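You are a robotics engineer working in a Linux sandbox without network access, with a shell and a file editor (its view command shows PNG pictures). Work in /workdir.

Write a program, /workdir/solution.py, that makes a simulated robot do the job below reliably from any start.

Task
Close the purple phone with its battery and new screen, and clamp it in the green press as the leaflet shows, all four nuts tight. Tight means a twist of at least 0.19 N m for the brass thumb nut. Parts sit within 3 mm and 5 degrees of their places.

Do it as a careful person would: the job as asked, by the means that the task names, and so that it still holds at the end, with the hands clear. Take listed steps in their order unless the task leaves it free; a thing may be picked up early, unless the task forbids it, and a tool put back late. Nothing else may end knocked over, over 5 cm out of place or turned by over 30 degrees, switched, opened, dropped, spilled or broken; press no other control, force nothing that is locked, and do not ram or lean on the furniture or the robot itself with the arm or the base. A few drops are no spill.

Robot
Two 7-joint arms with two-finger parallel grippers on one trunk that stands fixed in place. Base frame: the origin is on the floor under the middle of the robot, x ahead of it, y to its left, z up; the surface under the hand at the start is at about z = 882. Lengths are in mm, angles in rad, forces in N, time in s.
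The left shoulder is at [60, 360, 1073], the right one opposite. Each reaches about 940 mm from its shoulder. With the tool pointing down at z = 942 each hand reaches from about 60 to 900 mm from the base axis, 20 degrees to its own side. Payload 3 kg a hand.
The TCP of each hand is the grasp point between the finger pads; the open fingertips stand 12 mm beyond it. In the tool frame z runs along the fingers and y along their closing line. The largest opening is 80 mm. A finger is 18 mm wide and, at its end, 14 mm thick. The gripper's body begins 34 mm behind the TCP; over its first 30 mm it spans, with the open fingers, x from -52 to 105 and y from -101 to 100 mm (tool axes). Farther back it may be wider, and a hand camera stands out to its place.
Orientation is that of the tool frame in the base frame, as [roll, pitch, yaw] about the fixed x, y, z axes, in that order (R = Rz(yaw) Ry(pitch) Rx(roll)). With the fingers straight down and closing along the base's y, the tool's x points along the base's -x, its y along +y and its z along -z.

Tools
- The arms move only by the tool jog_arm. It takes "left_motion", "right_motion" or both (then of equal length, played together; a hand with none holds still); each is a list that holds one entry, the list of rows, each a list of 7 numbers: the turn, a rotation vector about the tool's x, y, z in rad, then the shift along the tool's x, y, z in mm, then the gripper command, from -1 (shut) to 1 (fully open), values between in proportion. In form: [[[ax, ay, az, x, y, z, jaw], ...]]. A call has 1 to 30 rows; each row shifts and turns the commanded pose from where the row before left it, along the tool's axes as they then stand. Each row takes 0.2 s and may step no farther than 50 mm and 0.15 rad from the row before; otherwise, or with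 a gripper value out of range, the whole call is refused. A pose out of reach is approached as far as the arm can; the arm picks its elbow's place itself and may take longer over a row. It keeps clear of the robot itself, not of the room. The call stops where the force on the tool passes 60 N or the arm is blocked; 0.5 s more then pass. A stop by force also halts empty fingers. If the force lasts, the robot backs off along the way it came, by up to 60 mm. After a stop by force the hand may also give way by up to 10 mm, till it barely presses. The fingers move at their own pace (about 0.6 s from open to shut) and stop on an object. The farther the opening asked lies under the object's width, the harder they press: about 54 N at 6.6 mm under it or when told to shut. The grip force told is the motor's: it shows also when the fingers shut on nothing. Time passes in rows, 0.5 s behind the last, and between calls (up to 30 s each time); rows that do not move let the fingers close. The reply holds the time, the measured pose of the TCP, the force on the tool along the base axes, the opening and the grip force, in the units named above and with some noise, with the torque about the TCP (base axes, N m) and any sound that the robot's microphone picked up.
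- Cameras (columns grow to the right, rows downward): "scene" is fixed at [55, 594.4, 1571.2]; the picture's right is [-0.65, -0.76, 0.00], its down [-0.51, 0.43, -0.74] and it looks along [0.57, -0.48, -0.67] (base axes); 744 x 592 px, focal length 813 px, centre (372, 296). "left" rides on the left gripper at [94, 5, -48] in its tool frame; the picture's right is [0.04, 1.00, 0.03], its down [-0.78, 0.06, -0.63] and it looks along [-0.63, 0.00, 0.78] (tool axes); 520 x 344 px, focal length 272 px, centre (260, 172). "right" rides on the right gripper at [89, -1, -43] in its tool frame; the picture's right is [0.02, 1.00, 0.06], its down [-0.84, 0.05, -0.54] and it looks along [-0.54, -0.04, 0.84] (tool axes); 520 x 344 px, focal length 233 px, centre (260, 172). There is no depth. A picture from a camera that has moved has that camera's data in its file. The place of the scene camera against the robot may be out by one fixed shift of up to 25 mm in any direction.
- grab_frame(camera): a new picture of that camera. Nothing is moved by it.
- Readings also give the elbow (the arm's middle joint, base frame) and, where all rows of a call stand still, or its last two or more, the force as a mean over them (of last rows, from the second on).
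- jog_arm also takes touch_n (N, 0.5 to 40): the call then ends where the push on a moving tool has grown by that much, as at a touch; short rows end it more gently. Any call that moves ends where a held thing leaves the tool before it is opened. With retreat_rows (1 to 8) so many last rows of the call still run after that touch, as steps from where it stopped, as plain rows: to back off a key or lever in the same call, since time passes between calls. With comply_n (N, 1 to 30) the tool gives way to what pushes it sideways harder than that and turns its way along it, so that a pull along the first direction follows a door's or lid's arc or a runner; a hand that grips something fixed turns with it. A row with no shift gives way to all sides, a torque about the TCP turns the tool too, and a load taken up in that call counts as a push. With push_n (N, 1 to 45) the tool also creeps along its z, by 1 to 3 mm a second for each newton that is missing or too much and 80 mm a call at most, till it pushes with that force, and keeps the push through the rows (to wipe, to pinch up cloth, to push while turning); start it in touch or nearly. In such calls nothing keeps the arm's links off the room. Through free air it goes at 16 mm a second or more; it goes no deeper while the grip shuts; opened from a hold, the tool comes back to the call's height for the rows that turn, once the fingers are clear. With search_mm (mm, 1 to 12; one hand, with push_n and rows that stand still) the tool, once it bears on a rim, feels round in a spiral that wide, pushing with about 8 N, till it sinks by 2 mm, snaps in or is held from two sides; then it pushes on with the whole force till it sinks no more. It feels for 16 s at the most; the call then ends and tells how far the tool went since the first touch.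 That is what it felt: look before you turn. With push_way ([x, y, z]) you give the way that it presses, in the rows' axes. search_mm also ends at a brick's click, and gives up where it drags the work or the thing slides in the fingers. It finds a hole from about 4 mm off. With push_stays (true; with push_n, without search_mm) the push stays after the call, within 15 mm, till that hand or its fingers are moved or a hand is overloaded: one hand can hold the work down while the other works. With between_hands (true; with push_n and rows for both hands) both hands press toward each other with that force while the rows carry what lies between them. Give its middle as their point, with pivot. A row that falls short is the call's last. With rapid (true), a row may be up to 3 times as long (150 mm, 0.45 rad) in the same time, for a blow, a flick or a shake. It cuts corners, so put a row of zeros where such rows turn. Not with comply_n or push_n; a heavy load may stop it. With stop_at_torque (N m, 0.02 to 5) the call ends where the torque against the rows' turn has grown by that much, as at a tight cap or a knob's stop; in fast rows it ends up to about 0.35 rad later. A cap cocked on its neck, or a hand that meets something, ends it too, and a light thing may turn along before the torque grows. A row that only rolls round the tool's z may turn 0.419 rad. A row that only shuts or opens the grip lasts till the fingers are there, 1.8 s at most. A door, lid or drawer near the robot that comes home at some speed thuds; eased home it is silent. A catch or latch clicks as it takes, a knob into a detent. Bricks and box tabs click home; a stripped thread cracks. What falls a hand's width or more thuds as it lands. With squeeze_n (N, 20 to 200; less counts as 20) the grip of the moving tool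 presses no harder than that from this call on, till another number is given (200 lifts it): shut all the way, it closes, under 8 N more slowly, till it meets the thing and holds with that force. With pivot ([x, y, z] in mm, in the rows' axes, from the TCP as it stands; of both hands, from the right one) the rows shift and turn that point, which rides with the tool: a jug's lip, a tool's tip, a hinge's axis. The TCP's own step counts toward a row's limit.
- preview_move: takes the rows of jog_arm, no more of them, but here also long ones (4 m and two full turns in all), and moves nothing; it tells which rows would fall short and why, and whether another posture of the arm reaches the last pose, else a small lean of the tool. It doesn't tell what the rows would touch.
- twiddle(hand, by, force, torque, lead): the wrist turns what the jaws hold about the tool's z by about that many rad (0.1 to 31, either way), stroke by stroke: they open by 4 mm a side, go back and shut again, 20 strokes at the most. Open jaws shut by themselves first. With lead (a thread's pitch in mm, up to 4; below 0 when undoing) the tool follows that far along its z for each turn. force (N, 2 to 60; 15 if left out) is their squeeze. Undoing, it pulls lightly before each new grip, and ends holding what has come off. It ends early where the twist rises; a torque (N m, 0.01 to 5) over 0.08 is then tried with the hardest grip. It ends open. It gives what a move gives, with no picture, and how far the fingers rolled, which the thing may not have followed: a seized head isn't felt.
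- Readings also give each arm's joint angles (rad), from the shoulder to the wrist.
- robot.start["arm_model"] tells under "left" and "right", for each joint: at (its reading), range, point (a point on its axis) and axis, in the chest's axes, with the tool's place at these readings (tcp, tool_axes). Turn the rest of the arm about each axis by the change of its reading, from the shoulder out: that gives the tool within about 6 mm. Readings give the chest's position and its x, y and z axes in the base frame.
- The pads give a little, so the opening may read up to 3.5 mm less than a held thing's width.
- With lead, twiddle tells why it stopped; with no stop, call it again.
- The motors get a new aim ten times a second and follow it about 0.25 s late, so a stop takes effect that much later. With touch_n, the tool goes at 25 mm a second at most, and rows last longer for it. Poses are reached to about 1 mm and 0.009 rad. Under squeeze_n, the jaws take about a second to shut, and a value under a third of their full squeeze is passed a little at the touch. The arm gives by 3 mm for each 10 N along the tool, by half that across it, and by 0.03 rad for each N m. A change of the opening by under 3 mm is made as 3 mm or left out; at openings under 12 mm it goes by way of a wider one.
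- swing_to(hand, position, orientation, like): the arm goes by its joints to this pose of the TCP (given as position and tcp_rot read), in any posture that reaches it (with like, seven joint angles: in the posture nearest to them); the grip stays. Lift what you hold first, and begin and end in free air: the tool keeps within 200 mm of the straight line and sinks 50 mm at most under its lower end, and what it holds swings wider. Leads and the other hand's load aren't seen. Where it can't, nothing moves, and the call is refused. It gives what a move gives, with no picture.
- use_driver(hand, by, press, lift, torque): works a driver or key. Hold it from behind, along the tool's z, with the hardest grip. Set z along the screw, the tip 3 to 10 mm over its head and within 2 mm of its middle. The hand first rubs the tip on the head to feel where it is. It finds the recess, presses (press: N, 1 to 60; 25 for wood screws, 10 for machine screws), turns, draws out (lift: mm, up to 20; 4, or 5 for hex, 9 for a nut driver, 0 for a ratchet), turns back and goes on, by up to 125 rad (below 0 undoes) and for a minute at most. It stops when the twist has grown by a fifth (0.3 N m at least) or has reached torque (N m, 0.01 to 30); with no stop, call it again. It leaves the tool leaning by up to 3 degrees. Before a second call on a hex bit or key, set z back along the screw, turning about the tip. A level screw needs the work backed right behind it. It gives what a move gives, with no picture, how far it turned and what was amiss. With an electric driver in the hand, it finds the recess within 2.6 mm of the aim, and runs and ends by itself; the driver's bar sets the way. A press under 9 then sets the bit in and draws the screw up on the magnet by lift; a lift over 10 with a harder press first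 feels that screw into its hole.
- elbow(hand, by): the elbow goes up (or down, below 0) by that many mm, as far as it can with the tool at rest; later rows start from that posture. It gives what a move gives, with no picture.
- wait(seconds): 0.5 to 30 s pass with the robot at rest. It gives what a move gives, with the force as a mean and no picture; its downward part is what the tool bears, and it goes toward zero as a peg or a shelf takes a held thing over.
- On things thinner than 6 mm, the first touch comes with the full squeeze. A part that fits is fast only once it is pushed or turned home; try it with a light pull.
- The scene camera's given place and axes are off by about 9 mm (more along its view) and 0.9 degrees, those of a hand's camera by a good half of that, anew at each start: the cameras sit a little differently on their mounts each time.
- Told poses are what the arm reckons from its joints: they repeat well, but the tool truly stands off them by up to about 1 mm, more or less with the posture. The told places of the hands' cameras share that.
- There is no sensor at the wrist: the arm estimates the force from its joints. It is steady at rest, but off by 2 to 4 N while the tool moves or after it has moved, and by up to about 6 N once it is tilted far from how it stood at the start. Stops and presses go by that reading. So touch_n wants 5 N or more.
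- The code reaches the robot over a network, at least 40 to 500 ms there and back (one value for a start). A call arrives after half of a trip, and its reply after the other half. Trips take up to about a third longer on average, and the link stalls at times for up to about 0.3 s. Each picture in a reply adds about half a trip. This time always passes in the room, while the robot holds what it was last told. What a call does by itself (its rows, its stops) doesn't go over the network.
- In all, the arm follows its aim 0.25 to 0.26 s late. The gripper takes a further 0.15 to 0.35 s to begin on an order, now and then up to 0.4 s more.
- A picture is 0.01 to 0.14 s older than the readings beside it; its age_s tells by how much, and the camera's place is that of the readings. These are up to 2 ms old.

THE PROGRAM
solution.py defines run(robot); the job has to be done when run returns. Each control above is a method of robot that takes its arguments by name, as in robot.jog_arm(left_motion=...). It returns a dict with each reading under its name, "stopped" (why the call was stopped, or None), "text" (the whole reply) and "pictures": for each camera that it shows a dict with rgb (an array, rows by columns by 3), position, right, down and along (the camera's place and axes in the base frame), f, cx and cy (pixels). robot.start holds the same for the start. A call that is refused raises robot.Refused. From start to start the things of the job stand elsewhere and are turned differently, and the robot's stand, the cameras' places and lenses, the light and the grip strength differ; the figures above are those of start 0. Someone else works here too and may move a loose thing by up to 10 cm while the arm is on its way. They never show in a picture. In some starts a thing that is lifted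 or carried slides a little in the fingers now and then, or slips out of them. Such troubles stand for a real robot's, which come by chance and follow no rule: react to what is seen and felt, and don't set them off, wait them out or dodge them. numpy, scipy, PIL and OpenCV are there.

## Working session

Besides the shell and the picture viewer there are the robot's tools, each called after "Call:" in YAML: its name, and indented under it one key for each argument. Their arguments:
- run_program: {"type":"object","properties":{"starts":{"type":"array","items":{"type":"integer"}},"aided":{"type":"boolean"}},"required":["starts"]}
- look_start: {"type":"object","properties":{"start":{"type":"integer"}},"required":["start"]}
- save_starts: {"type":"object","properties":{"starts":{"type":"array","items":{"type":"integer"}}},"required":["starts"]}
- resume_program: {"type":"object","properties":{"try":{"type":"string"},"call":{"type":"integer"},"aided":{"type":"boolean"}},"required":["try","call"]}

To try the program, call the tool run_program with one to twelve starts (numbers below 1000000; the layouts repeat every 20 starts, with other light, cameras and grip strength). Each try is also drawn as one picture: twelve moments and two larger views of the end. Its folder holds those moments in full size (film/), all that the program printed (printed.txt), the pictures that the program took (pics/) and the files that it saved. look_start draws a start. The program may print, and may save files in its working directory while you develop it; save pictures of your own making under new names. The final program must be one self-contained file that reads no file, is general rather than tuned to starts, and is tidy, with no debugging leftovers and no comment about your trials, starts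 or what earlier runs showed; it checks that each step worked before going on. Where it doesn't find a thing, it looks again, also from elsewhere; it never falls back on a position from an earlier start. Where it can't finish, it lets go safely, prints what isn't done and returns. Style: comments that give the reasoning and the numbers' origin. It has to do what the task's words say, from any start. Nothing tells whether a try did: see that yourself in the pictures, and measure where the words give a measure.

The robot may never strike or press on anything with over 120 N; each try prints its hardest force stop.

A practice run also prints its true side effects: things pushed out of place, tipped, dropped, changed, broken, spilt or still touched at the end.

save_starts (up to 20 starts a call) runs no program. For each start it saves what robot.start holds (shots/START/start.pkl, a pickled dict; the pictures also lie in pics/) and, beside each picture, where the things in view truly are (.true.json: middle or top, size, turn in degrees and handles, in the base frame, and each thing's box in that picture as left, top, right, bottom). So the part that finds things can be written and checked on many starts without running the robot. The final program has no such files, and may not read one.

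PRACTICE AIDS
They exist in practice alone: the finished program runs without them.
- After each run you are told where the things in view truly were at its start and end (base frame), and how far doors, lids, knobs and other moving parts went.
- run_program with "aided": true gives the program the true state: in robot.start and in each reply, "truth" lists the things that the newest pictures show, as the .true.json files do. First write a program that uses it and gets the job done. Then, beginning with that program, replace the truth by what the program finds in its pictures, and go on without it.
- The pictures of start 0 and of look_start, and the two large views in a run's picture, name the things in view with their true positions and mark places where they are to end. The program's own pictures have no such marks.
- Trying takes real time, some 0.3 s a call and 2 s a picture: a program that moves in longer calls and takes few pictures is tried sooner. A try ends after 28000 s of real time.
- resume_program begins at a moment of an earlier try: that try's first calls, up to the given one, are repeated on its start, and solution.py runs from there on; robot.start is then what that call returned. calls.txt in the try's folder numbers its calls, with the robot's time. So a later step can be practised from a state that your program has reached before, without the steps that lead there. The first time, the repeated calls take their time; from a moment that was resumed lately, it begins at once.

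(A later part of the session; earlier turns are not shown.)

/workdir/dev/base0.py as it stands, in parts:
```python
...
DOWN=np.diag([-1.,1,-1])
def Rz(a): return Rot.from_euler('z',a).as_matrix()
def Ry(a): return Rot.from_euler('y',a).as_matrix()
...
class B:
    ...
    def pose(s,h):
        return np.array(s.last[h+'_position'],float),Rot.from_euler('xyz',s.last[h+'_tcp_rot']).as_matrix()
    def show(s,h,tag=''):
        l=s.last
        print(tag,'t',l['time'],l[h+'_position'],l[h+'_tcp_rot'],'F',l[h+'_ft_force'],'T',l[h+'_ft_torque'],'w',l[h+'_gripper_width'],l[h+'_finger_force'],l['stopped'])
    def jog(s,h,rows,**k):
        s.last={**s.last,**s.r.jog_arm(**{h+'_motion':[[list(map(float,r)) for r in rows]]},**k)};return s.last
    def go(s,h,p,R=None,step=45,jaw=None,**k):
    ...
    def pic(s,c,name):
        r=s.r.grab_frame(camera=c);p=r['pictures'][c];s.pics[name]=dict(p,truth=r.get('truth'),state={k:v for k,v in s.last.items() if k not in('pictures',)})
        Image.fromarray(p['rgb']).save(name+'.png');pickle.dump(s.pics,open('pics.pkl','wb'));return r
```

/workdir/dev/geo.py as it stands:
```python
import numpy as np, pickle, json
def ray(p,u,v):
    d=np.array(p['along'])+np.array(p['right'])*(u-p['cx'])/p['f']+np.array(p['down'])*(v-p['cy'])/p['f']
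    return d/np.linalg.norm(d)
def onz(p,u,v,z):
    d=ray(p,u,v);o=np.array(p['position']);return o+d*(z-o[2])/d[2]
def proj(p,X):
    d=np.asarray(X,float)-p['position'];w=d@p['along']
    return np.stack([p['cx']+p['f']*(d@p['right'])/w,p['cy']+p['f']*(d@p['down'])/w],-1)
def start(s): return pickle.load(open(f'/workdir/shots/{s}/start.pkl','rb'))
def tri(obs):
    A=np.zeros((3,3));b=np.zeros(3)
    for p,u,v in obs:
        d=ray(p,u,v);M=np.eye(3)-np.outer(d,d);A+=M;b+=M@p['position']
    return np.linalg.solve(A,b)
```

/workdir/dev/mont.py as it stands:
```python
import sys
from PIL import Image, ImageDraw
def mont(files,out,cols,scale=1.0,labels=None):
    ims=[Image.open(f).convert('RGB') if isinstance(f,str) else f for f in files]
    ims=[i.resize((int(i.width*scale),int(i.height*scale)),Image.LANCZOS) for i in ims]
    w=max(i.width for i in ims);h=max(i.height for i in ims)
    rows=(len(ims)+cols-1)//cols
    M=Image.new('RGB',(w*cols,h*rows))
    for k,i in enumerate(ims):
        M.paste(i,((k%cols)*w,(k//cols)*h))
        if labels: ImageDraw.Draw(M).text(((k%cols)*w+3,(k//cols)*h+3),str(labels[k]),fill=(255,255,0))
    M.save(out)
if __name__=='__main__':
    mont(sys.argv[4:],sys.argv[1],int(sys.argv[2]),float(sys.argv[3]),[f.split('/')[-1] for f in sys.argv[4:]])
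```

View /workdir/tmp/a.png

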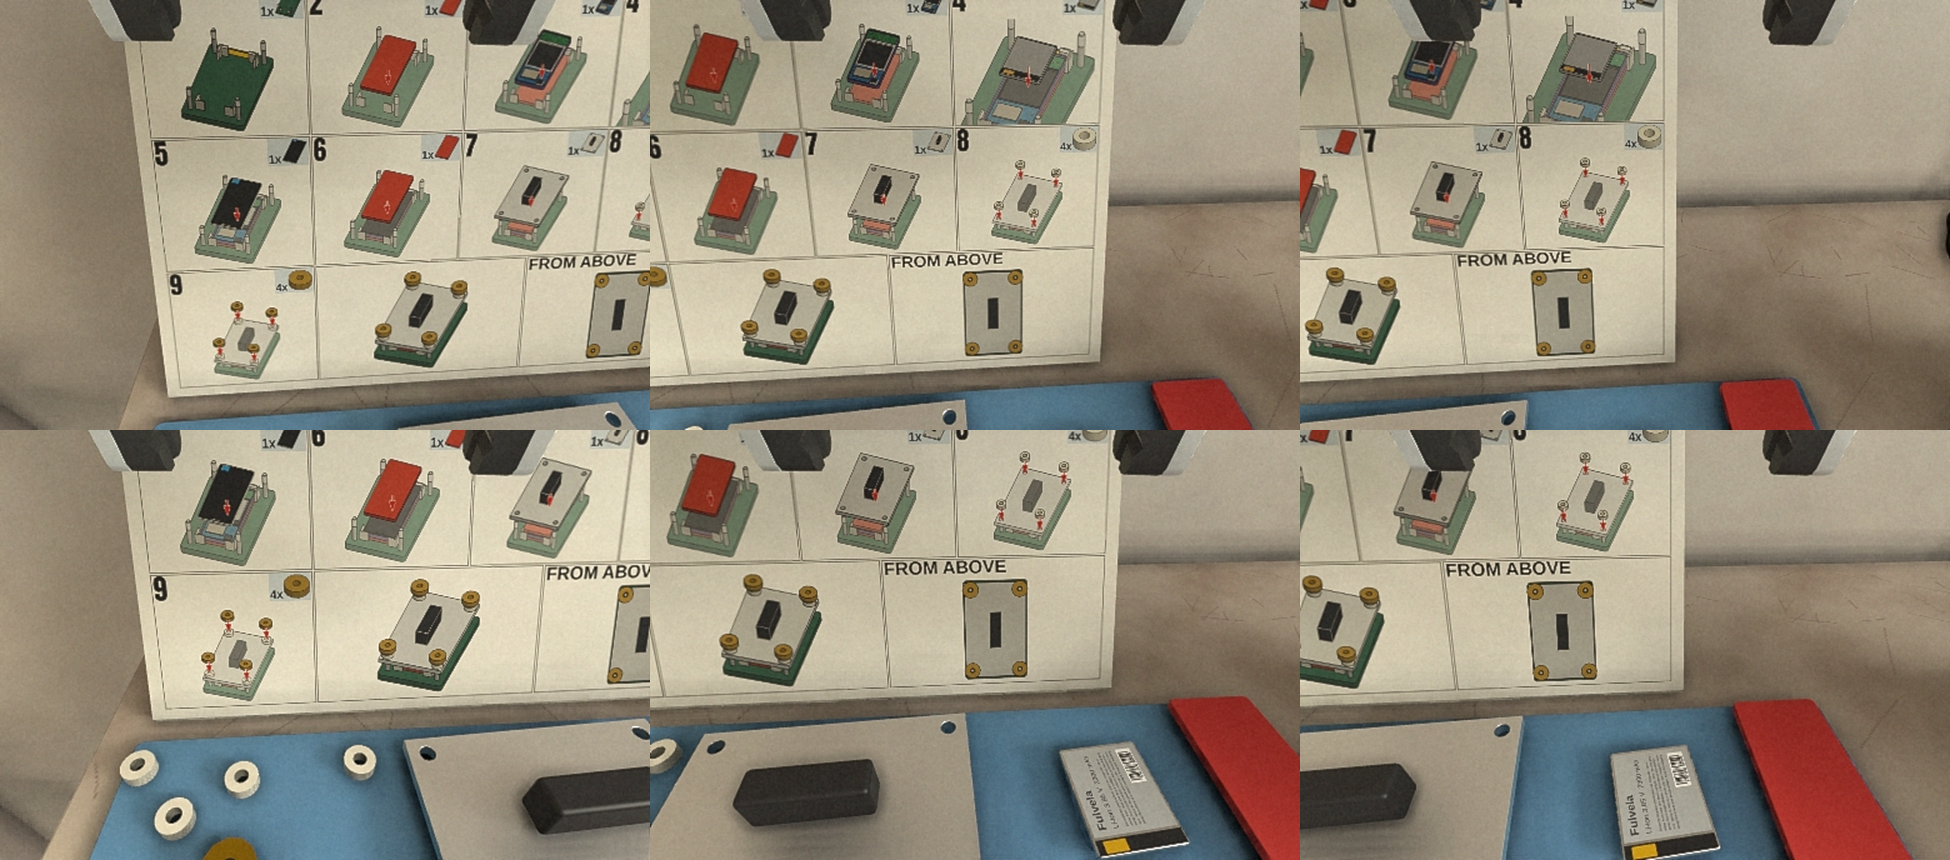

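View /workdir/tmp/b.png

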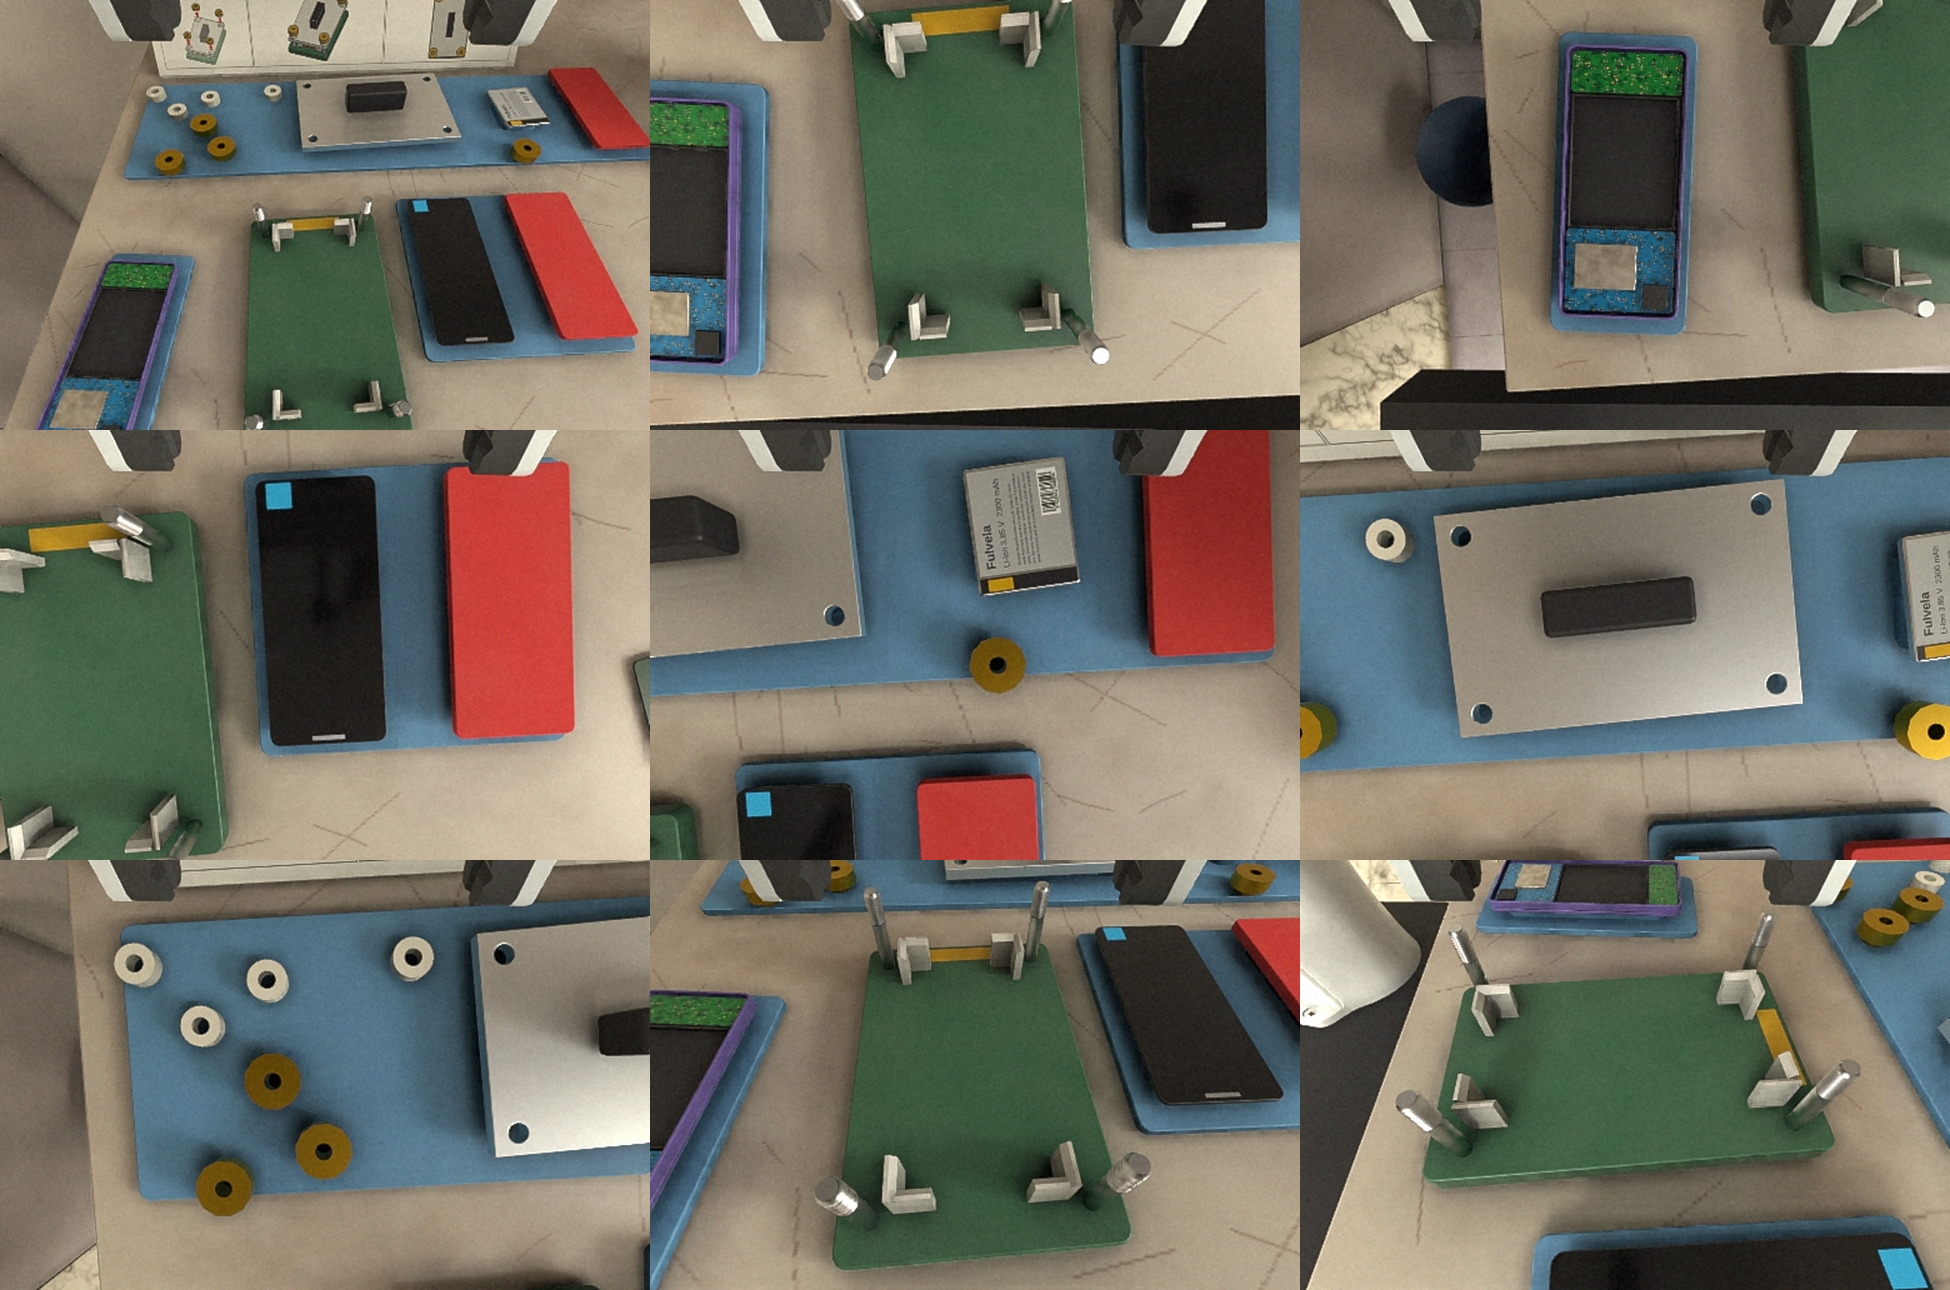

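```bash
cd /workdir/runs/003_start4; ls film; python3 - <<'E'
import sys; sys.path.insert(0,'/workdir/dev')
from mont import mont
from PIL import Image
import pickle
a=Image.open('l02.png').rotate(180).crop((130,0,370,110)).resize((1440,660),Image.BICUBIC)
b=Image.open('l10.png').rotate(180).crop((120,0,360,110)).resize((1440,660),Image.BICUBIC)
mont([a,b],'/workdir/tmp/a.png',1,.8)
P=pickle.load(open('pics.pkl','rb'))
print(P['press']['truth'])
for k in ['press','press2']:
    print({a:b for a,b in P[k].items() if a not in('rgb','truth','state')})
E
```

```text
00_0s.png
01_3s.png
02_3s.png
03_8s.png
04_14s.png
05_20s.png
06_20s.png
07_27s.png
08_33s.png
09_39s.png
10_39s.png
11_39s.png
[{'name': 'green screen press', 'centre': [381.0, 130.0, 903.0], 'size': [166.0, 106.0, 56.0], 'yaw': 5.0, 'tilt': 0, 'foot_top_z': [875.0, 931.0]}, {'name': 'red press pad', 'centre': [426.0, -65.0, 891.0], 'size': [125.0, 56.0, 6.0], 'yaw': 4.0, 'tilt': 0, 'foot_top_z': [888.0, 893.0]}, {'name': 'open purple phone', 'centre': [355.0, 271.0, 890.0], 'size': [125.0, 56.0, 8.0], 'yaw': -2.0, 'tilt': 0, 'foot_top_z': [886.0, 894.0]}, {'name': 'pouch battery', 'centre': [607.0, -81.0, 889.0], 'size': [58.0, 47.0, 4.0], 'yaw': 9.0, 'tilt': 0, 'foot_top_z': [887.0, 891.0]}, {'name': 'replacement screen', 'centre': [421.0, 23.0, 889.0], 'size': [125.0, 56.0, 2.0], 'yaw': 4.0, 'tilt': 0, 'foot_top_z': [888.0, 890.0]}, {'name': 'red press pad', 'centre': [612.0, -167.0, 890.0], 'size': [125.0, 56.0, 6.0], 'yaw': 4.0, 'tilt': 0, 'foot_top_z': [887.0, 893.0]}, {'name': 'pressure plate', 'centre': [598.0, 77.0, 903.0], 'size': [159.0, 102.0, 32.0], 'yaw': 96.0, 'tilt': 0, 'foot_top_z': [887.0, 919.0]}, {'name': 'nylon spacer', 'centre': [626.0, 319.0, 884.0], 'size': [19.0, 19.0, 8.0], 'yaw': 108.0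, 'tilt': 0, 'foot_top_z': [880.0, 888.0]}, {'name': 'nylon spacer', 'centre': [620.0, 257.0, 884.0], 'size': [19.0, 19.0, 8.0], 'yaw': -56.0, 'tilt': 0, 'foot_top_z': [880.0, 888.0]}, {'name': 'nylon spacer', 'centre': [631.0, 188.0, 884.0], 'size': [19.0, 19.0, 8.0], 'yaw': 23.0, 'tilt': 0, 'foot_top_z': [880.0, 888.0]}, {'name': 'nylon spacer', 'centre': [598.0, 288.0, 884.0], 'size': [19.0, 19.0, 8.0], 'yaw': -17.0, 'tilt': 0, 'foot_top_z': [880.0, 888.0]}, {'name': 'brass thumb nut', 'centre': [572.0, 253.0, 887.0], 'size': [26.0, 26.0, 13.0], 'yaw': 105.0, 'tilt': 0, 'foot_top_z': [880.0, 893.0]}, {'name': 'brass thumb nut', 'centre': [543.0, -71.0, 887.0], 'size': [26.0, 26.0, 13.0], 'yaw': -145.0, 'tilt': 0, 'foot_top_z': [880.0, 893.0]}, {'name': 'brass thumb nut', 'centre': [522.0, 275.0, 887.0], 'size': [26.0, 26.0, 13.0], 'yaw': -46.0, 'tilt': 0, 'foot_top_z': [880.0, 893.0]}, {'name': 'brass thumb nut', 'centre': [540.0, 229.0, 887.0], 'size': [26.0, 26.0, 13.0], 'yaw': 142.0, 'tilt': 0, 'foot_top_z': [880.0, 893.0]}, {'name': 'screen mat', 'centre': [424.0, -20.0, 881.0], 'size': [156.0, 141.0, 13.0], 'yaw': -86.0, 'tilt': 0, 'foot_top_z': [875.0, 888.0]}]
{'position': array([ 373.9,  124.6, 1052.8]), 'right': array([-0.0214,  0.9998,  0.0086]), 'down': array([ 0.9991,  0.0218, -0.0365]), 'along': array([-0.0367,  0.0078, -0.9993]), 'f': 274.5, 'cx': 260.0, 'cy': 172.0, 'age_s': 0.039}
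{'position': array([ 288.8,  123.3, 1021.5]), 'right': array([-0.0201,  0.9998, -0.0088]), 'down': array([0.8399, 0.0217, 0.5423]), 'along': array([ 0.5423,  0.0035, -0.8402]), 'f': 274.5, 'cx': 260.0, 'cy': 172.0, 'age_s': 0.038}
```

View /workdir/tmp/a.png

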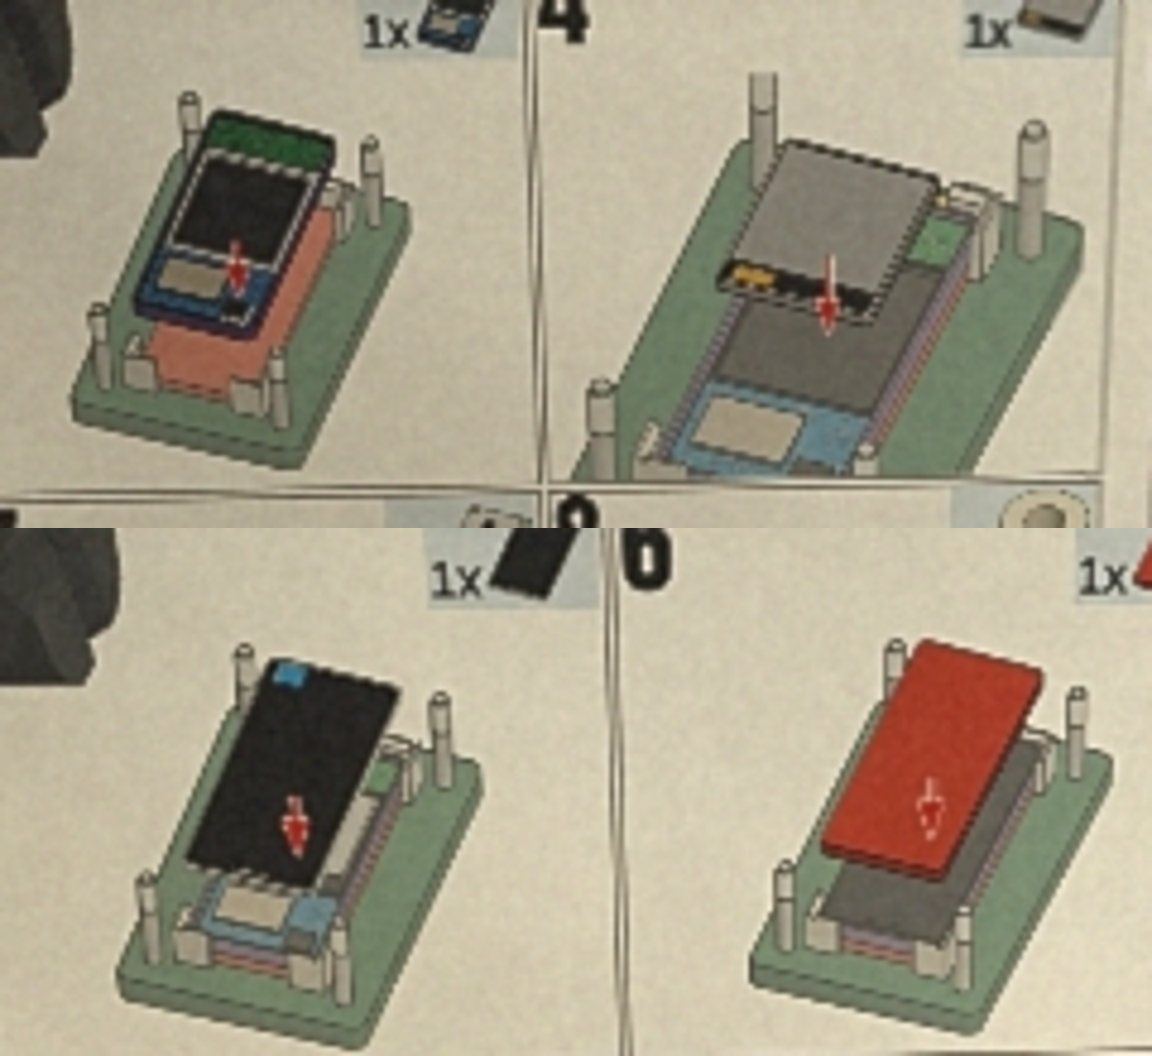

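View /workdir/runs/003_start4/film.png

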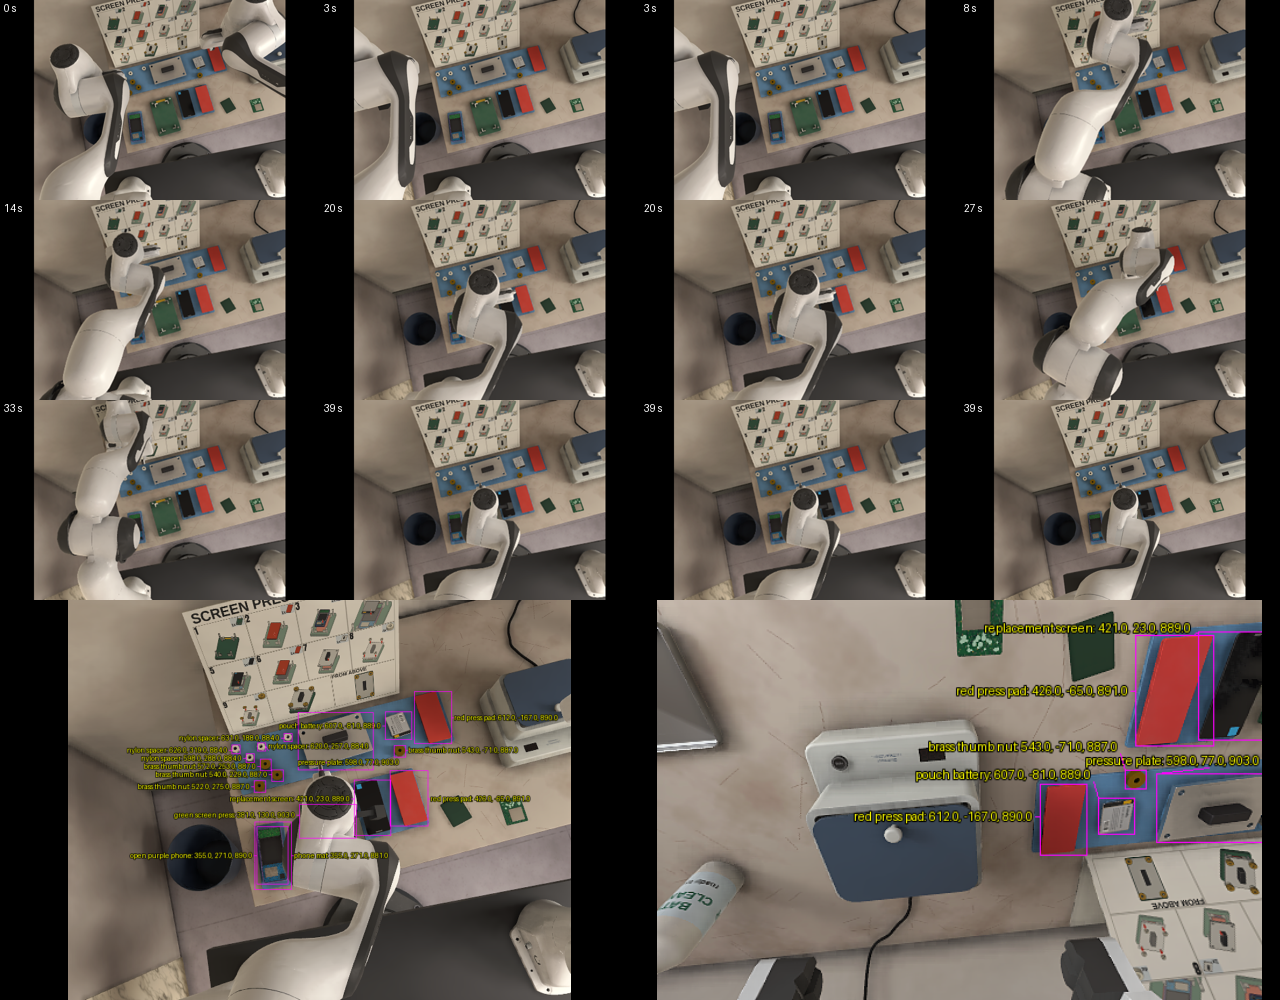

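Call:
save_starts:
  starts: [20,21,22,23,24,25,26,27,28,29,30,31,32,33,34,35,36,37,38,39]

```text
shots/20: start.pkl, pics/000_scene.true.json, pics/000_right.true.json, pics/000_left.true.json
shots/21: start.pkl, pics/000_scene.true.json, pics/000_right.true.json, pics/000_left.true.json
shots/22: start.pkl, pics/000_scene.true.json, pics/000_right.true.json, pics/000_left.true.json
shots/23: start.pkl, pics/000_scene.true.json, pics/000_right.true.json, pics/000_left.true.json
shots/24: start.pkl, pics/000_scene.true.json, pics/000_right.true.json, pics/000_left.true.json
shots/25: start.pkl, pics/000_scene.true.json, pics/000_right.true.json, pics/000_left.true.json
shots/26: start.pkl, pics/000_scene.true.json, pics/000_right.true.json, pics/000_left.true.json
shots/27: start.pkl, pics/000_scene.true.json, pics/000_right.true.json, pics/000_left.true.json
shots/28: start.pkl, pics/000_scene.true.json, pics/000_right.true.json, pics/000_left.true.json
shots/29: start.pkl, pics/000_scene.true.json, pics/000_right.true.json, pics/000_left.true.json
shots/30: start.pkl, pics/000_scene.true.json, pics/000_right.true.json, pics/000_left.true.json
shots/31: start.pkl, pics/000_scene.true.json, pics/000_right.true.json, pics/000_left.true.json
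shots/32: start.pkl, pics/000_scene.true.json, pics/000_right.true.json, pics/000_left.true.json
shots/33: start.pkl, pics/000_scene.true.json, pics/000_right.true.json, pics/000_left.true.json
shots/34: start.pkl, pics/000_scene.true.json, pics/000_right.true.json, pics/000_left.true.json
shots/35: start.pkl, pics/000_scene.true.json, pics/000_right.true.json, pics/000_left.true.json
shots/36: start.pkl, pics/000_scene.true.json, pics/000_right.true.json, pics/000_left.true.json
shots/37: start.pkl, pics/000_scene.true.json, pics/000_right.true.json, pics/000_left.true.json
shots/38: start.pkl, pics/000_scene.true.json, pics/000_right.true.json, pics/000_left.true.json
shots/39: start.pkl, pics/000_scene.true.json, pics/000_right.true.json, pics/000_left.true.json
```

```bash
cd /workdir; cat >> dev/geo.py <<'E'
def truth(s):
    T={}
    for c in ['scene','left','right']:
        for t in json.load(open(f'/workdir/shots/{s}/pics/000_{c}.true.json'))['things']:
            if 'yaw' in t: T[(t['name'],tuple(t['centre']))]=t
    return [t for k,t in sorted(T.items())]
E
python3 - <<'E'
import sys; sys.path.insert(0,'dev')
from geo import *
for s in [0,20,4,24,9,29]:
    print(s,'; '.join(f"{t['name'].split()[-1]} {[int(x) for x in t['centre']]} {int(t['yaw'])}"+(f" T{t['tilt']} {t['foot_top_z']}" if t['tilt'] else '') for t in truth(s) if t['name'].split()[-1] not in('mat','board')))
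for s in range(40):
    T=truth(s);g=lambda n:[t for t in T if t['name'].endswith(n)]
    pr=g('press')[0]
    print(s,pr['size'][0],pr['foot_top_z'][0],[[int(t['yaw']) for t in g(n)] for n in('press','phone','screen','battery','plate')],[(int(t['foot_top_z'][0]-pr['foot_top_z'][0]),t['tilt']) for t in g('nut')+g('spacer') if t['tilt'] or abs(t['foot_top_z'][0]-pr['foot_top_z'][0]-5)>1])
E
```

```text
0 nut [598, 339, 894] 69; nut [611, 216, 894] 118; nut [671, 286, 894] -166; nut [677, 235, 894] -53; press [477, 180, 912] 13; spacer [644, 336, 891] 97; spacer [701, 339, 891] 62; spacer [707, 301, 891] 24; spacer [728, 266, 891] 44; phone [433, 294, 898] -4; battery [715, -52, 897] 172; plate [693, 108, 912] 137; pad [511, -37, 898] 13; pad [725, -137, 898] 8; screen [492, 45, 896] 13
20 nut [598, 339, 894] 69; nut [611, 216, 894] 118; nut [671, 286, 894] -166; nut [677, 235, 894] -53; press [477, 180, 912] 13; spacer [644, 336, 891] 97; spacer [701, 339, 891] 62; spacer [707, 301, 891] 24; spacer [728, 266, 891] 44; phone [433, 294, 898] -4; battery [715, -52, 897] 172; plate [693, 108, 912] 137; pad [511, -37, 898] 13; pad [725, -137, 898] 8; screen [492, 45, 896] 13
4 nut [522, 275, 887] -46; nut [540, 229, 887] 142; nut [543, -71, 887] -145; nut [572, 253, 887] 105; press [381, 130, 903] 5; spacer [598, 288, 884] -17; spacer [620, 257, 884] -56; spacer [626, 319, 884] 108; spacer [631, 188, 884] 23; phone [355, 271, 890] -2; battery [607, -81, 889] 9; plate [598, 77, 903] 96; pad [426, -65, 891] 4; pad [612, -167, 890] 4; screen [421, 23, 889] 4
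24 nut [522, 275, 887] -46; nut [540, 229, 887] 142; nut [543, -71, 887] -145; nut [572, 253, 887] 105; press [381, 130, 903] 5; spacer [598, 288, 884] -17; spacer [620, 257, 884] -56; spacer [626, 319, 884] 108; spacer [631, 188, 884] 23; phone [355, 271, 890] -2; battery [607, -81, 889] 9; plate [598, 77, 903] 96; pad [426, -65, 891] 4; pad [612, -167, 890] 4; screen [421, 23, 889] 4
9 nut [605, 208, 892] -49 T42 [875.0, 908.0]; nut [620, 149, 893] 20; nut [641, 88, 893] 161; nut [686, 141, 893] -56; press [456, 121, 911] -14; spacer [613, 109, 890] 37; spacer [659, 188, 890] -75; spacer [687, 61, 890] 21; spacer [715, 176, 890] -30; phone [493, 227, 898] -10; battery [595, -171, 895] -2; plate [642, -43, 909] -107; pad [437, -104, 896] -16; pad [574, -263, 896] -14; screen [459, -24, 895] -16
29 nut [608, 207, 891] -45 T36 [876.0, 907.0]; nut [620, 149, 893] 20; nut [641, 88, 893] 161; nut [686, 141, 893] -56; press [456, 121, 911] -14; spacer [613, 109, 890] 37; spacer [659, 188, 890] -75; spacer [687, 62, 890] 21; spacer [715, 177, 890] -30; phone [493, 227, 898] -10; battery [595, -171, 895] -2; plate [642, -43, 909] -107; pad [437, -104, 896] -16; pad [574, -263, 896] -14; screen [460, -24, 895] -16
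0 176.0 882.0 [[13], [-4], [13], [172], [137]] []
1 174.0 876.0 [[3], [-4], [10], [10], [-80]] []
2 172.0 870.0 [[-6], [3], [-5], [-171], [104]] []
3 172.0 889.0 [[-3], [0], [-4], [-18], [100]] []
4 166.0 875.0 [[5], [-2], [4], [9], [96]] []
5 172.0 889.0 [[-4], [15], [6], [-139], [96]] []
6 171.0 872.0 [[3], [5], [7], [2], [-88]] []
7 175.0 884.0 [[-6], [], [-3], [-172], [76]] []
8 167.0 872.0 [[11], [-7], [-14], [-164], [83]] [(0, 0)]
9 170.0 882.0 [[-14], [-10], [-16], [-2], [-107]] [(-7, 42)]
10 170.0 876.0 [[1], [6], [3], [-3], [6]] []
11 166.0 881.0 [[4], [1], [-6], [-4], [-96]] []
12 167.0 871.0 [[-10], [1], [-5], [-178], [-43]] []
13 171.0 874.0 [[-1], [4], [4], [-176], [-118]] [(0, 0)]
14 164.0 874.0 [[11], [9], [20], [-147], [-91]] []
15 163.0 873.0 [[-19], [-2], [-2], [-11], [-101]] []
16 175.0 884.0 [[14], [8], [15], [14], [-76]] []
17 175.0 879.0 [[-13], [-20], [-16], [-29], [-161]] []
18 164.0 884.0 [[13], [16], [13], [160], [-69]] []
19 173.0 877.0 [[3], [7], [13], [15], [-75]] [(0, 0)]
20 176.0 882.0 [[13], [-4], [13], [172], [137]] []
21 174.0 876.0 [[3], [-4], [10], [10], [-80]] []
22 172.0 870.0 [[-6], [3], [-5], [-171], [104]] []
23 172.0 889.0 [[-3], [0], [-4], [-18], [100]] []
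24 166.0 875.0 [[5], [-2], [4], [9], [96]] []
25 172.0 889.0 [[-4], [15], [6], [-139], [96]] []
26 171.0 872.0 [[3], [5], [7], [2], [-88]] []
27 175.0 884.0 [[-6], [4], [-3], [-172], [76]] []
28 167.0 872.0 [[11], [-7], [-14], [-164], [83]] [(0, 0)]
29 170.0 882.0 [[-14], [-10], [-16], [-2], [-107]] [(-6, 36)]
30 170.0 876.0 [[1], [6], [3], [-3], [6]] []
31 166.0 881.0 [[4], [1], [-6], [-4], [-96]] []
32 167.0 871.0 [[-10], [1], [-5], [-178], [-43]] []
33 171.0 874.0 [[-1], [4], [4], [-176], [-118]] [(0, 0)]
34 164.0 874.0 [[11], [9], [20], [-147], [-91]] []
35 163.0 873.0 [[-19], [-2], [-2], [-11], [-101]] []
36 175.0 884.0 [[14], [8], [15], [14], [-76]] []
37 175.0 879.0 [[-13], [-20], [-16], [-29], [-161]] []
38 164.0 884.0 [[13], [16], [13], [160], [-69]] []
39 173.0 877.0 [[3], [7], [13], [15], [-75]] [(0, 0)]
```

```bash
cd /workdir; cat dev/base0.py - > solution.py <<'E'
def run(robot):
    b=B(robot)
    T={}
    for t in robot.start['truth']: T.setdefault(t['name'].split()[-1],[]).append(t)
    c=lambda n,i=0:np.array(T[n][i]['centre'])
    z0=T['press'][0]['foot_top_z'][0]
    cam={}
    for h in('left','right'):
        p,R=b.pose(h);q=robot.start['pictures'][h]
        cam[h]=(R.T@(q['position']-p),R.T@q['along'])
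    def view(h,X,yaw,tilt,dist,name):
        R=Rz(yaw)@Ry(tilt)@DOWN
        p=X-R@(cam[h][0]+cam[h][1]*dist)
        p[2]=max(p[2],z0+(92 if name.startswith('press') else 50))
        p0,R0=b.pose(h)
        if np.linalg.norm(p0[:2]-p[:2])>5 and min(p0[2],p[2])<z0+90:
            b.go(h,[*p0[:2],z0+100]);b.go(h,[*p[:2],z0+100],R)
        b.go(h,p,R);b.pic(h,h[0]+'_'+name)
    b.go('right',[450,-350,1200])
    b.go('left',[*c('press')[:2],1100])
    k=0
    for yaw,tilt,dist in [(0,.6,260),(0,0,210),(.7,0,200),(1.4,0,180),(1.4,.6,180),(0,.3,220),(-.8,0,200),(-1.57,0,180),(-1.57,.6,200),(-2.3,0,200),(-3.1,0,210),(-1.57,.3,260)]:
        view('left',c('press')-[0,0,10],yaw,tilt,dist,f'press{k}');k+=1
    for k,(yaw,tilt,dist) in enumerate([(-1.57,.3,130),(-1.57,0,110),(0,0,130),(0,.6,150),(1.4,.6,130)]):
        view('left',c('phone'),yaw,tilt,dist,f'phone{k}')
    nuts=sorted(T['nut'],key=lambda t:-t['centre'][1])
    for k,(yaw,tilt,dist) in enumerate([(0,0,110),(0,.6,130),(-.8,0,110),(0,.6,230)]):
        view('left',np.array(nuts[0]['centre'])+[15,0,0],yaw,tilt,dist,f'nut{k}')
    for k,(yaw,tilt,dist) in enumerate([(0,0,170),(0,.6,190),(-.8,0,170)]):
        view('left',c('plate'),yaw,tilt,dist,f'plate{k}')
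    b.go('left',[450,350,1200],DOWN)
    b.go('right',[*c('screen')[:2],1100])
    for k,(yaw,tilt,dist) in enumerate([(0,.6,260),(0,0,180),(-.8,0,180),(1.57,0,180),(1.57,.6,180),(3,0,190),(1.57,.3,260)]):
        view('right',c('screen')-[0,40,0],yaw,tilt,dist,f'screen{k}')
    for k,(yaw,tilt,dist) in enumerate([(0,0,130),(0,.6,140),(.8,0,130)]):
        view('right',c('battery'),yaw,tilt,dist,f'bat{k}')
    # fingers seen by the other hand
    b.go('right',[450,-150,1150],DOWN)
    b.go('right',[450,-120,1150],Rz(1.57)@Ry(-.9)@DOWN)
    p,R=b.pose('right');X=p+R@(cam['right'][0]+cam['right'][1]*200)
    b.go('left',X+[0,150,0],Rz(1.57)@DOWN)
    b.go('left',X+[0,10,0],Rz(1.57)@DOWN,jaw=0);b.pic('right','f0')
    b.go('left',X+[0,80,0],Rz(1.57)@DOWN,jaw=0)
    b.go('left',X+[0,80,0],Rz(.8)@DOWN,jaw=0);b.pic('right','f1')
    b.go('left',X+[0,80,0],Rz(0)@DOWN,jaw=0);b.pic('right','f2')
    b.go('right',[450,-300,1200],DOWN)
    b.go('left',[c('press')[0]-120,c('press')[1],z0+110],DOWN)
    for j in (1,.4,-.3,-1):
        b.jog('left',[[0,0,0,0,0,0,j]]);b.show('left');b.pic('left',f'j{j}')
    b.jaw['left']=-1
    b.go('left',[*c('press')[:2],z0+110])
    b.go('left',[*c('press')[:2],z0+45])
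    b.go('left',[*c('press')[:2],z0+10],step=1,touch_n=6);print(b.last['text'])
    b.last=robot.wait(seconds=1);b.show('left')
    b.go('left',[*c('press')[:2],z0+110])
E
```

```text
(no output)
```

Call:
run_program:
  starts: [0,9]
  aided: true

```text
start 0: the program ran to its end; ended at 193 s after 119 calls; force stops 0; side effects: none; picture: runs/005_start0/film.png
truly, at the start (base frame, mm): green screen press middle [477.0, 180.0, 912.0], turned 13.0 degrees; red press pad middle [511.0, -37.0, 898.0], turned 13.0 degrees; open purple phone middle [433.0, 294.0, 898.0], turned -4.0 degrees; pouch battery middle [715.0, -52.0, 897.0], turned 172.0 degrees; replacement screen middle [492.0, 45.0, 896.0], turned 13.0 degrees; red press pad middle [725.0, -137.0, 898.0], turned 8.0 degrees; pressure plate middle [693.0, 108.0, 912.0], turned 137.0 degrees; nylon spacer middle [701.0, 339.0, 891.0], turned 62.0 degrees; nylon spacer middle [707.0, 301.0, 891.0], turned 24.0 degrees; nylon spacer middle [728.0, 266.0, 891.0], turned 44.0 degrees; nylon spacer middle [644.0, 336.0, 891.0], turned 97.0 degrees; brass thumb nut middle [671.0, 286.0, 894.0], turned -166.0 degrees; brass thumb nut middle [677.0, 235.0, 894.0], turned -53.0 degrees; brass thumb nut middle [598.0, 339.0, 894.0], turned 69.0 degrees; brass thumb nut middle [611.0, 216.0, 894.0], turned 118.0 degrees; corroded circuit board middle [466.0, -159.0, 883.0], turned -71.0 degrees
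truly, at the end (base frame, mm): green screen press middle [477.0, 180.0, 912.0], turned 13.0 degrees; red press pad middle [511.0, -37.0, 898.0], turned 13.0 degrees; open purple phone middle [433.0, 294.0, 898.0], turned -4.0 degrees; pouch battery middle [715.0, -52.0, 897.0], turned 172.0 degrees; replacement screen middle [492.0, 45.0, 896.0], turned 13.0 degrees; red press pad middle [725.0, -137.0, 898.0], turned 8.0 degrees; pressure plate middle [693.0, 108.0, 912.0], turned 137.0 degrees; nylon spacer middle [701.0, 339.0, 891.0], turned 62.0 degrees; nylon spacer middle [707.0, 301.0, 891.0], turned 24.0 degrees; nylon spacer middle [728.0, 266.0, 891.0], turned 44.0 degrees; nylon spacer middle [644.0, 336.0, 891.0], turned 97.0 degrees; brass thumb nut middle [671.0, 286.0, 894.0], turned -166.0 degrees; brass thumb nut middle [677.0, 235.0, 894.0], turned -53.0 degrees; brass thumb nut middle [598.0, 339.0, 894.0], turned 69.0 degrees; brass thumb nut middle [611.0, 216.0, 894.0], turned 118.0 degrees; phone mat middle [433.0, 294.0, 888.0], turned -94.0 degrees
truly, parts that move: bath run key slides from 0 (shut) to 2 (open) mm: -0 at the start, -0 to -0 on the way, -0 at the end
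57. 180. 992.] err [0.2 0.7 0.9] [-0.002 -0.005 -0.006] t 172.2 [357.2, 180.7, 992.9] [-3.14, 0.005, 3.136] F [-0.8, 0.6, -1.1] T [-0.08, -0.31, -0.04] w 40.1 0.1 None
 t 173.7 [357.2, 180.6, 992.9] [3.14, 0.002, 3.136] F [-0.6, 0.7, -1.0] T [-0.14, -0.2, -0.02] w 79.9 0.0 None
 t 175.9 [357.2, 180.6, 992.9] [3.14, 0.002, 3.136] F [-0.6, 0.7, -1.0] T [-0.14, -0.2, -0.02] w 55.9 0.0 None
 t 178.1 [357.2, 180.6, 992.9] [3.14, 0.002, 3.136] F [-0.6, 0.7, -0.9] T [-0.13, -0.2, -0.02] w 28.1 0.1 None
 t 180.4 [357.2, 180.6, 992.9] [3.14, 0.002, 3.136] F [-0.7, 0.7, -0.9] T [-0.13, -0.21, -0.02] w 0.0 41.7 None
go [477. 180. 992.] err [-0.2  0.5 -0.5] [0.    0.002 0.   ] t 182.8 [476.8, 180.5, 991.5] [3.14, 0.0, 3.136] F [0.8, 1.5, -1.1] T [-0.3, -0.17, 0.04] w 0.0 41.2 None
go [477. 180. 927.] err [ 0.  -0.6  0.6] [-0.    -0.002 -0.   ] t 184.2 [477.0, 179.4, 927.6] [3.14, 0.002, 3.136] F [0.7, 1.2, 0.3] T [-0.24, -0.24, -0.22] w 0.0 41.0 None
go [477. 180. 892.] err [-0.3 -0.6 15.7] [0. 0. 0.] t 189.7 [476.7, 179.4, 907.7] [3.14, 0.002, 3.136] F [1.8, 1.3, -0.2] T [-0.34, -0.08, -0.17] w 0.0 41.8 stopped in row 23 (left hand): the force on the tool changed by as much as was asked; the commanded pose now lies on the row's line, as far along as the tool got
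time: 189.7
left_position: [476.7, 179.4, 907.7]
left_tcp_rot: [3.14, 0.002, 3.136]
left_ft_force: [1.8, 1.3, -0.2]
left_ft_torque: [-0.34, -0.08, -0.17]
left_gripper_width: 0.0
left_finger_force: 41.8
left_joint angles: [-0.565, 0.01, 0.972, 2.548, -0.019, 0.586, 0.417]
left_elbow: [139.0, 328.9, 1387.9]
right_position: [451.1, -300.1, 1200.2]
right_tcp_rot: [3.141, -0.007, -3.136]
right_ft_force: [-0.4, -2.8, -0.2]
right_ft_torque: [0.12, 0.08, 0.01]
right_gripper_width: 79.9
right_finger_force: 0.1
right_joint angles: [0.073, -0.515, 0.061, 2.248, 0.031, 1.414, 0.117]
right_elbow: [-24.0, -361.2, 1389.0]
left joints allow a turn about the tool's z of: [4.014, -1.571]
chest position: [-0.1, -0.0, 1073.1]
chest axes: [[1.0, 0.0, 0.0], [0.0, 1.0, 0.0], [0.0, 0.0, 1.0]]
stopped in row 23 (left hand): the force on the tool changed by as much as was asked; the commanded pose now lies on the row's line, as far along as the tool got
 t 191.6 [476.8, 179.5, 907.7] [3.14, 0.002, 3.136] F [1.7, 1.4, -0.5] T [-0.34, -0.07, -0.17] w 0.0 41.2 None
go [477. 180. 992.] err [ 0.   0.  -0.3] [-0.002 -0.001 -0.   ] t 192.8 [477.0, 180.0, 991.7] [3.142, 0.003, 3.136] F [0.1, 2.4, -1.1] T [-0.41, -0.22, -0.21] w 0.0 41.3 None

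start 9: the program ran to its end; ended at 144 s after 121 calls; force stops 0; side effects: none; picture: runs/005_start9/film.png
truly, at the start (base frame, mm): green screen press middle [456.0, 121.0, 911.0], turned -14.0 degrees; red press pad middle [437.0, -104.0, 896.0], turned -16.0 degrees; open purple phone middle [493.0, 227.0, 898.0], turned -10.0 degrees; pouch battery middle [595.0, -171.0, 895.0], turned -2.0 degrees; replacement screen middle [459.0, -24.0, 895.0], turned -16.0 degrees; red press pad middle [574.0, -263.0, 896.0], turned -14.0 degrees; pressure plate middle [642.0, -43.0, 909.0], turned -107.0 degrees; nylon spacer middle [715.0, 176.0, 890.0], turned -30.0 degrees; nylon spacer middle [613.0, 109.0, 890.0], turned 37.0 degrees; nylon spacer middle [687.0, 61.0, 890.0], turned 21.0 degrees; nylon spacer middle [659.0, 188.0, 890.0], turned -75.0 degrees; brass thumb nut middle [686.0, 141.0, 893.0], turned -56.0 degrees; brass thumb nut middle [641.0, 88.0, 893.0], turned 161.0 degrees; brass thumb nut middle [605.0, 208.0, 892.0], turned -49.0 degrees; brass thumb nut middle [620.0, 149.0, 893.0], turned 20.0 degrees; phone mat middle [493.0, 227.0, 888.0], turned -100.0 degrees
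truly, at the end (base frame, mm): green screen press middle [456.0, 121.0, 911.0], turned -14.0 degrees; red press pad middle [437.0, -104.0, 896.0], turned -16.0 degrees; open purple phone middle [493.0, 227.0, 898.0], turned -10.0 degrees; pouch battery middle [595.0, -171.0, 895.0], turned -2.0 degrees; replacement screen middle [459.0, -24.0, 895.0], turned -16.0 degrees; red press pad middle [574.0, -263.0, 896.0], turned -14.0 degrees; pressure plate middle [642.0, -43.0, 909.0], turned -107.0 degrees; nylon spacer middle [715.0, 176.0, 890.0], turned -30.0 degrees; nylon spacer middle [613.0, 109.0, 890.0], turned 37.0 degrees; nylon spacer middle [687.0, 61.0, 890.0], turned 21.0 degrees; brass thumb nut middle [686.0, 141.0, 893.0], turned -56.0 degrees; brass thumb nut middle [641.0, 88.0, 893.0], turned 161.0 degrees; brass thumb nut middle [605.0, 208.0, 892.0], turned -49.0 degrees; phone mat middle [493.0, 227.0, 888.0], turned -100.0 degrees; screen mat middle [449.0, -63.0, 888.0], turned -106.0 degrees; bath lid middle [473.0, -467.0, 996.0], turned to -0.0 degrees (shut 0.0, open 105.0)
truly, parts that move: bath lid turns from 0 (shut) to 105 (open) degrees: -0 at the start, -0 to -0 on the way, -0 at the end
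1. 992.] err [-0.4  0.5 -0.4] [-0.002 -0.004  0.007] t 128.6 [335.6, 121.5, 991.6] [-3.14, 0.004, -3.135] F [0.4, 2.5, 1.7] T [-0.34, -0.07, 0.08] w 40.0 0.0 None
 t 129.8 [336.0, 121.3, 991.7] [-3.142, 0.002, 3.14] F [0.3, 2.3, 1.8] T [-0.41, 0.01, -0.02] w 80.0 0.1 None
 t 131.1 [336.0, 121.3, 991.7] [-3.142, 0.002, 3.14] F [0.3, 2.3, 1.8] T [-0.4, 0.02, 0.01] w 56.0 0.1 None
 t 132.5 [336.1, 120.8, 991.7] [-3.142, 0.002, 3.14] F [0.1, 3.1, 1.2] T [-0.51, 0.01, -0.03] w 28.1 0.2 None
 t 133.8 [336.1, 120.8, 991.7] [-3.142, 0.002, 3.14] F [0.1, 3.1, 1.2] T [-0.52, 0.02, -0.05] w 0.0 41.7 None
go [456. 121. 992.] err [-0.4 -0.1  0.3] [ 0.     0.002 -0.002] t 135.2 [455.6, 120.9, 992.3] [-3.142, 0.0, 3.138] F [0.1, 1.6, 0.5] T [-0.15, -0.14, -0.17] w 0.0 41.5 None
go [456. 121. 927.] err [ 0.5  0.  -0.6] [-0.    -0.002 -0.   ] t 136.3 [456.5, 121.0, 926.4] [-3.142, 0.002, 3.138] F [0.9, 0.5, 1.4] T [-0.09, 0.12, -0.05] w 0.0 41.2 None
go [456. 121. 892.] err [ 0.2 -0.1 15.5] [ 0.    -0.     0.002] t 141.3 [456.2, 120.9, 907.5] [-3.142, 0.002, 3.14] F [0.1, 1.4, 1.0] T [-0.1, -0.17, -0.05] w 0.0 41.4 stopped in row 22 (left hand): the force on the tool changed by as much as was asked; the commanded pose now lies on the row's line, as far along as the tool got
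time: 141.3
left_position: [456.2, 120.9, 907.5]
left_tcp_rot: [-3.142, 0.002, 3.14]
left_ft_force: [0.1, 1.4, 1.0]
left_ft_torque: [-0.1, -0.17, -0.05]
left_gripper_width: 0.0
left_finger_force: 41.4
left_joint angles: [-0.358, 0.045, 0.895, 2.52, -0.065, 0.592, 0.586]
left_elbow: [144.1, 322.8, 1385.8]
right_position: [449.8, -300.3, 1199.3]
right_tcp_rot: [3.142, -0.002, 3.14]
right_ft_force: [3.4, 0.9, 1.7]
right_ft_torque: [-0.09, 0.28, -0.16]
right_gripper_width: 80.0
right_finger_force: 0.1
right_joint angles: [-0.068, -0.531, 0.173, 2.255, 0.089, 1.412, 0.068]
right_elbow: [-28.0, -340.1, 1387.1]
left joints allow a turn about the tool's z of: [4.887, -1.396]
chest position: [0.1, 0.1, 1073.0]
chest axes: [[1.0, 0.0, 0.0], [0.0, 1.0, 0.0], [0.0, 0.0, 1.0]]
stopped in row 22 (left hand): the force on the tool changed by as much as was asked; the commanded pose now lies on the row's line, as far along as the tool got
 t 142.9 [456.2, 120.9, 907.4] [-3.142, 0.004, 3.14] F [0.0, 1.4, 1.0] T [-0.09, -0.17, -0.06] w 0.0 41.4 None
go [456. 121. 992.] err [ 0.3 -0.3 -0.2] [-0.004  0.002 -0.   ] t 144.1 [456.3, 120.7, 991.8] [-3.138, 0.002, 3.14] F [-0.3, 1.9, 0.8] T [-0.21, -0.05, 0.01] w 0.0 41.4 None
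```

```bash
cd /workdir/runs/005_start0; python3 - <<'E'
import sys; sys.path.insert(0,'/workdir/dev')
from mont import mont
from PIL import Image
n='l_press3 l_press7 l_phone0 l_phone1 l_nut0 r_bat0 f1 f2'.split()
mont([Image.open(f'{k}.png').rotate(180) for k in n]+[Image.open('../005_start9/l_nut0.png').rotate(180)],'/workdir/tmp/b.png',3,1.25,n+['9'])
E
```

```text
(no output)
```

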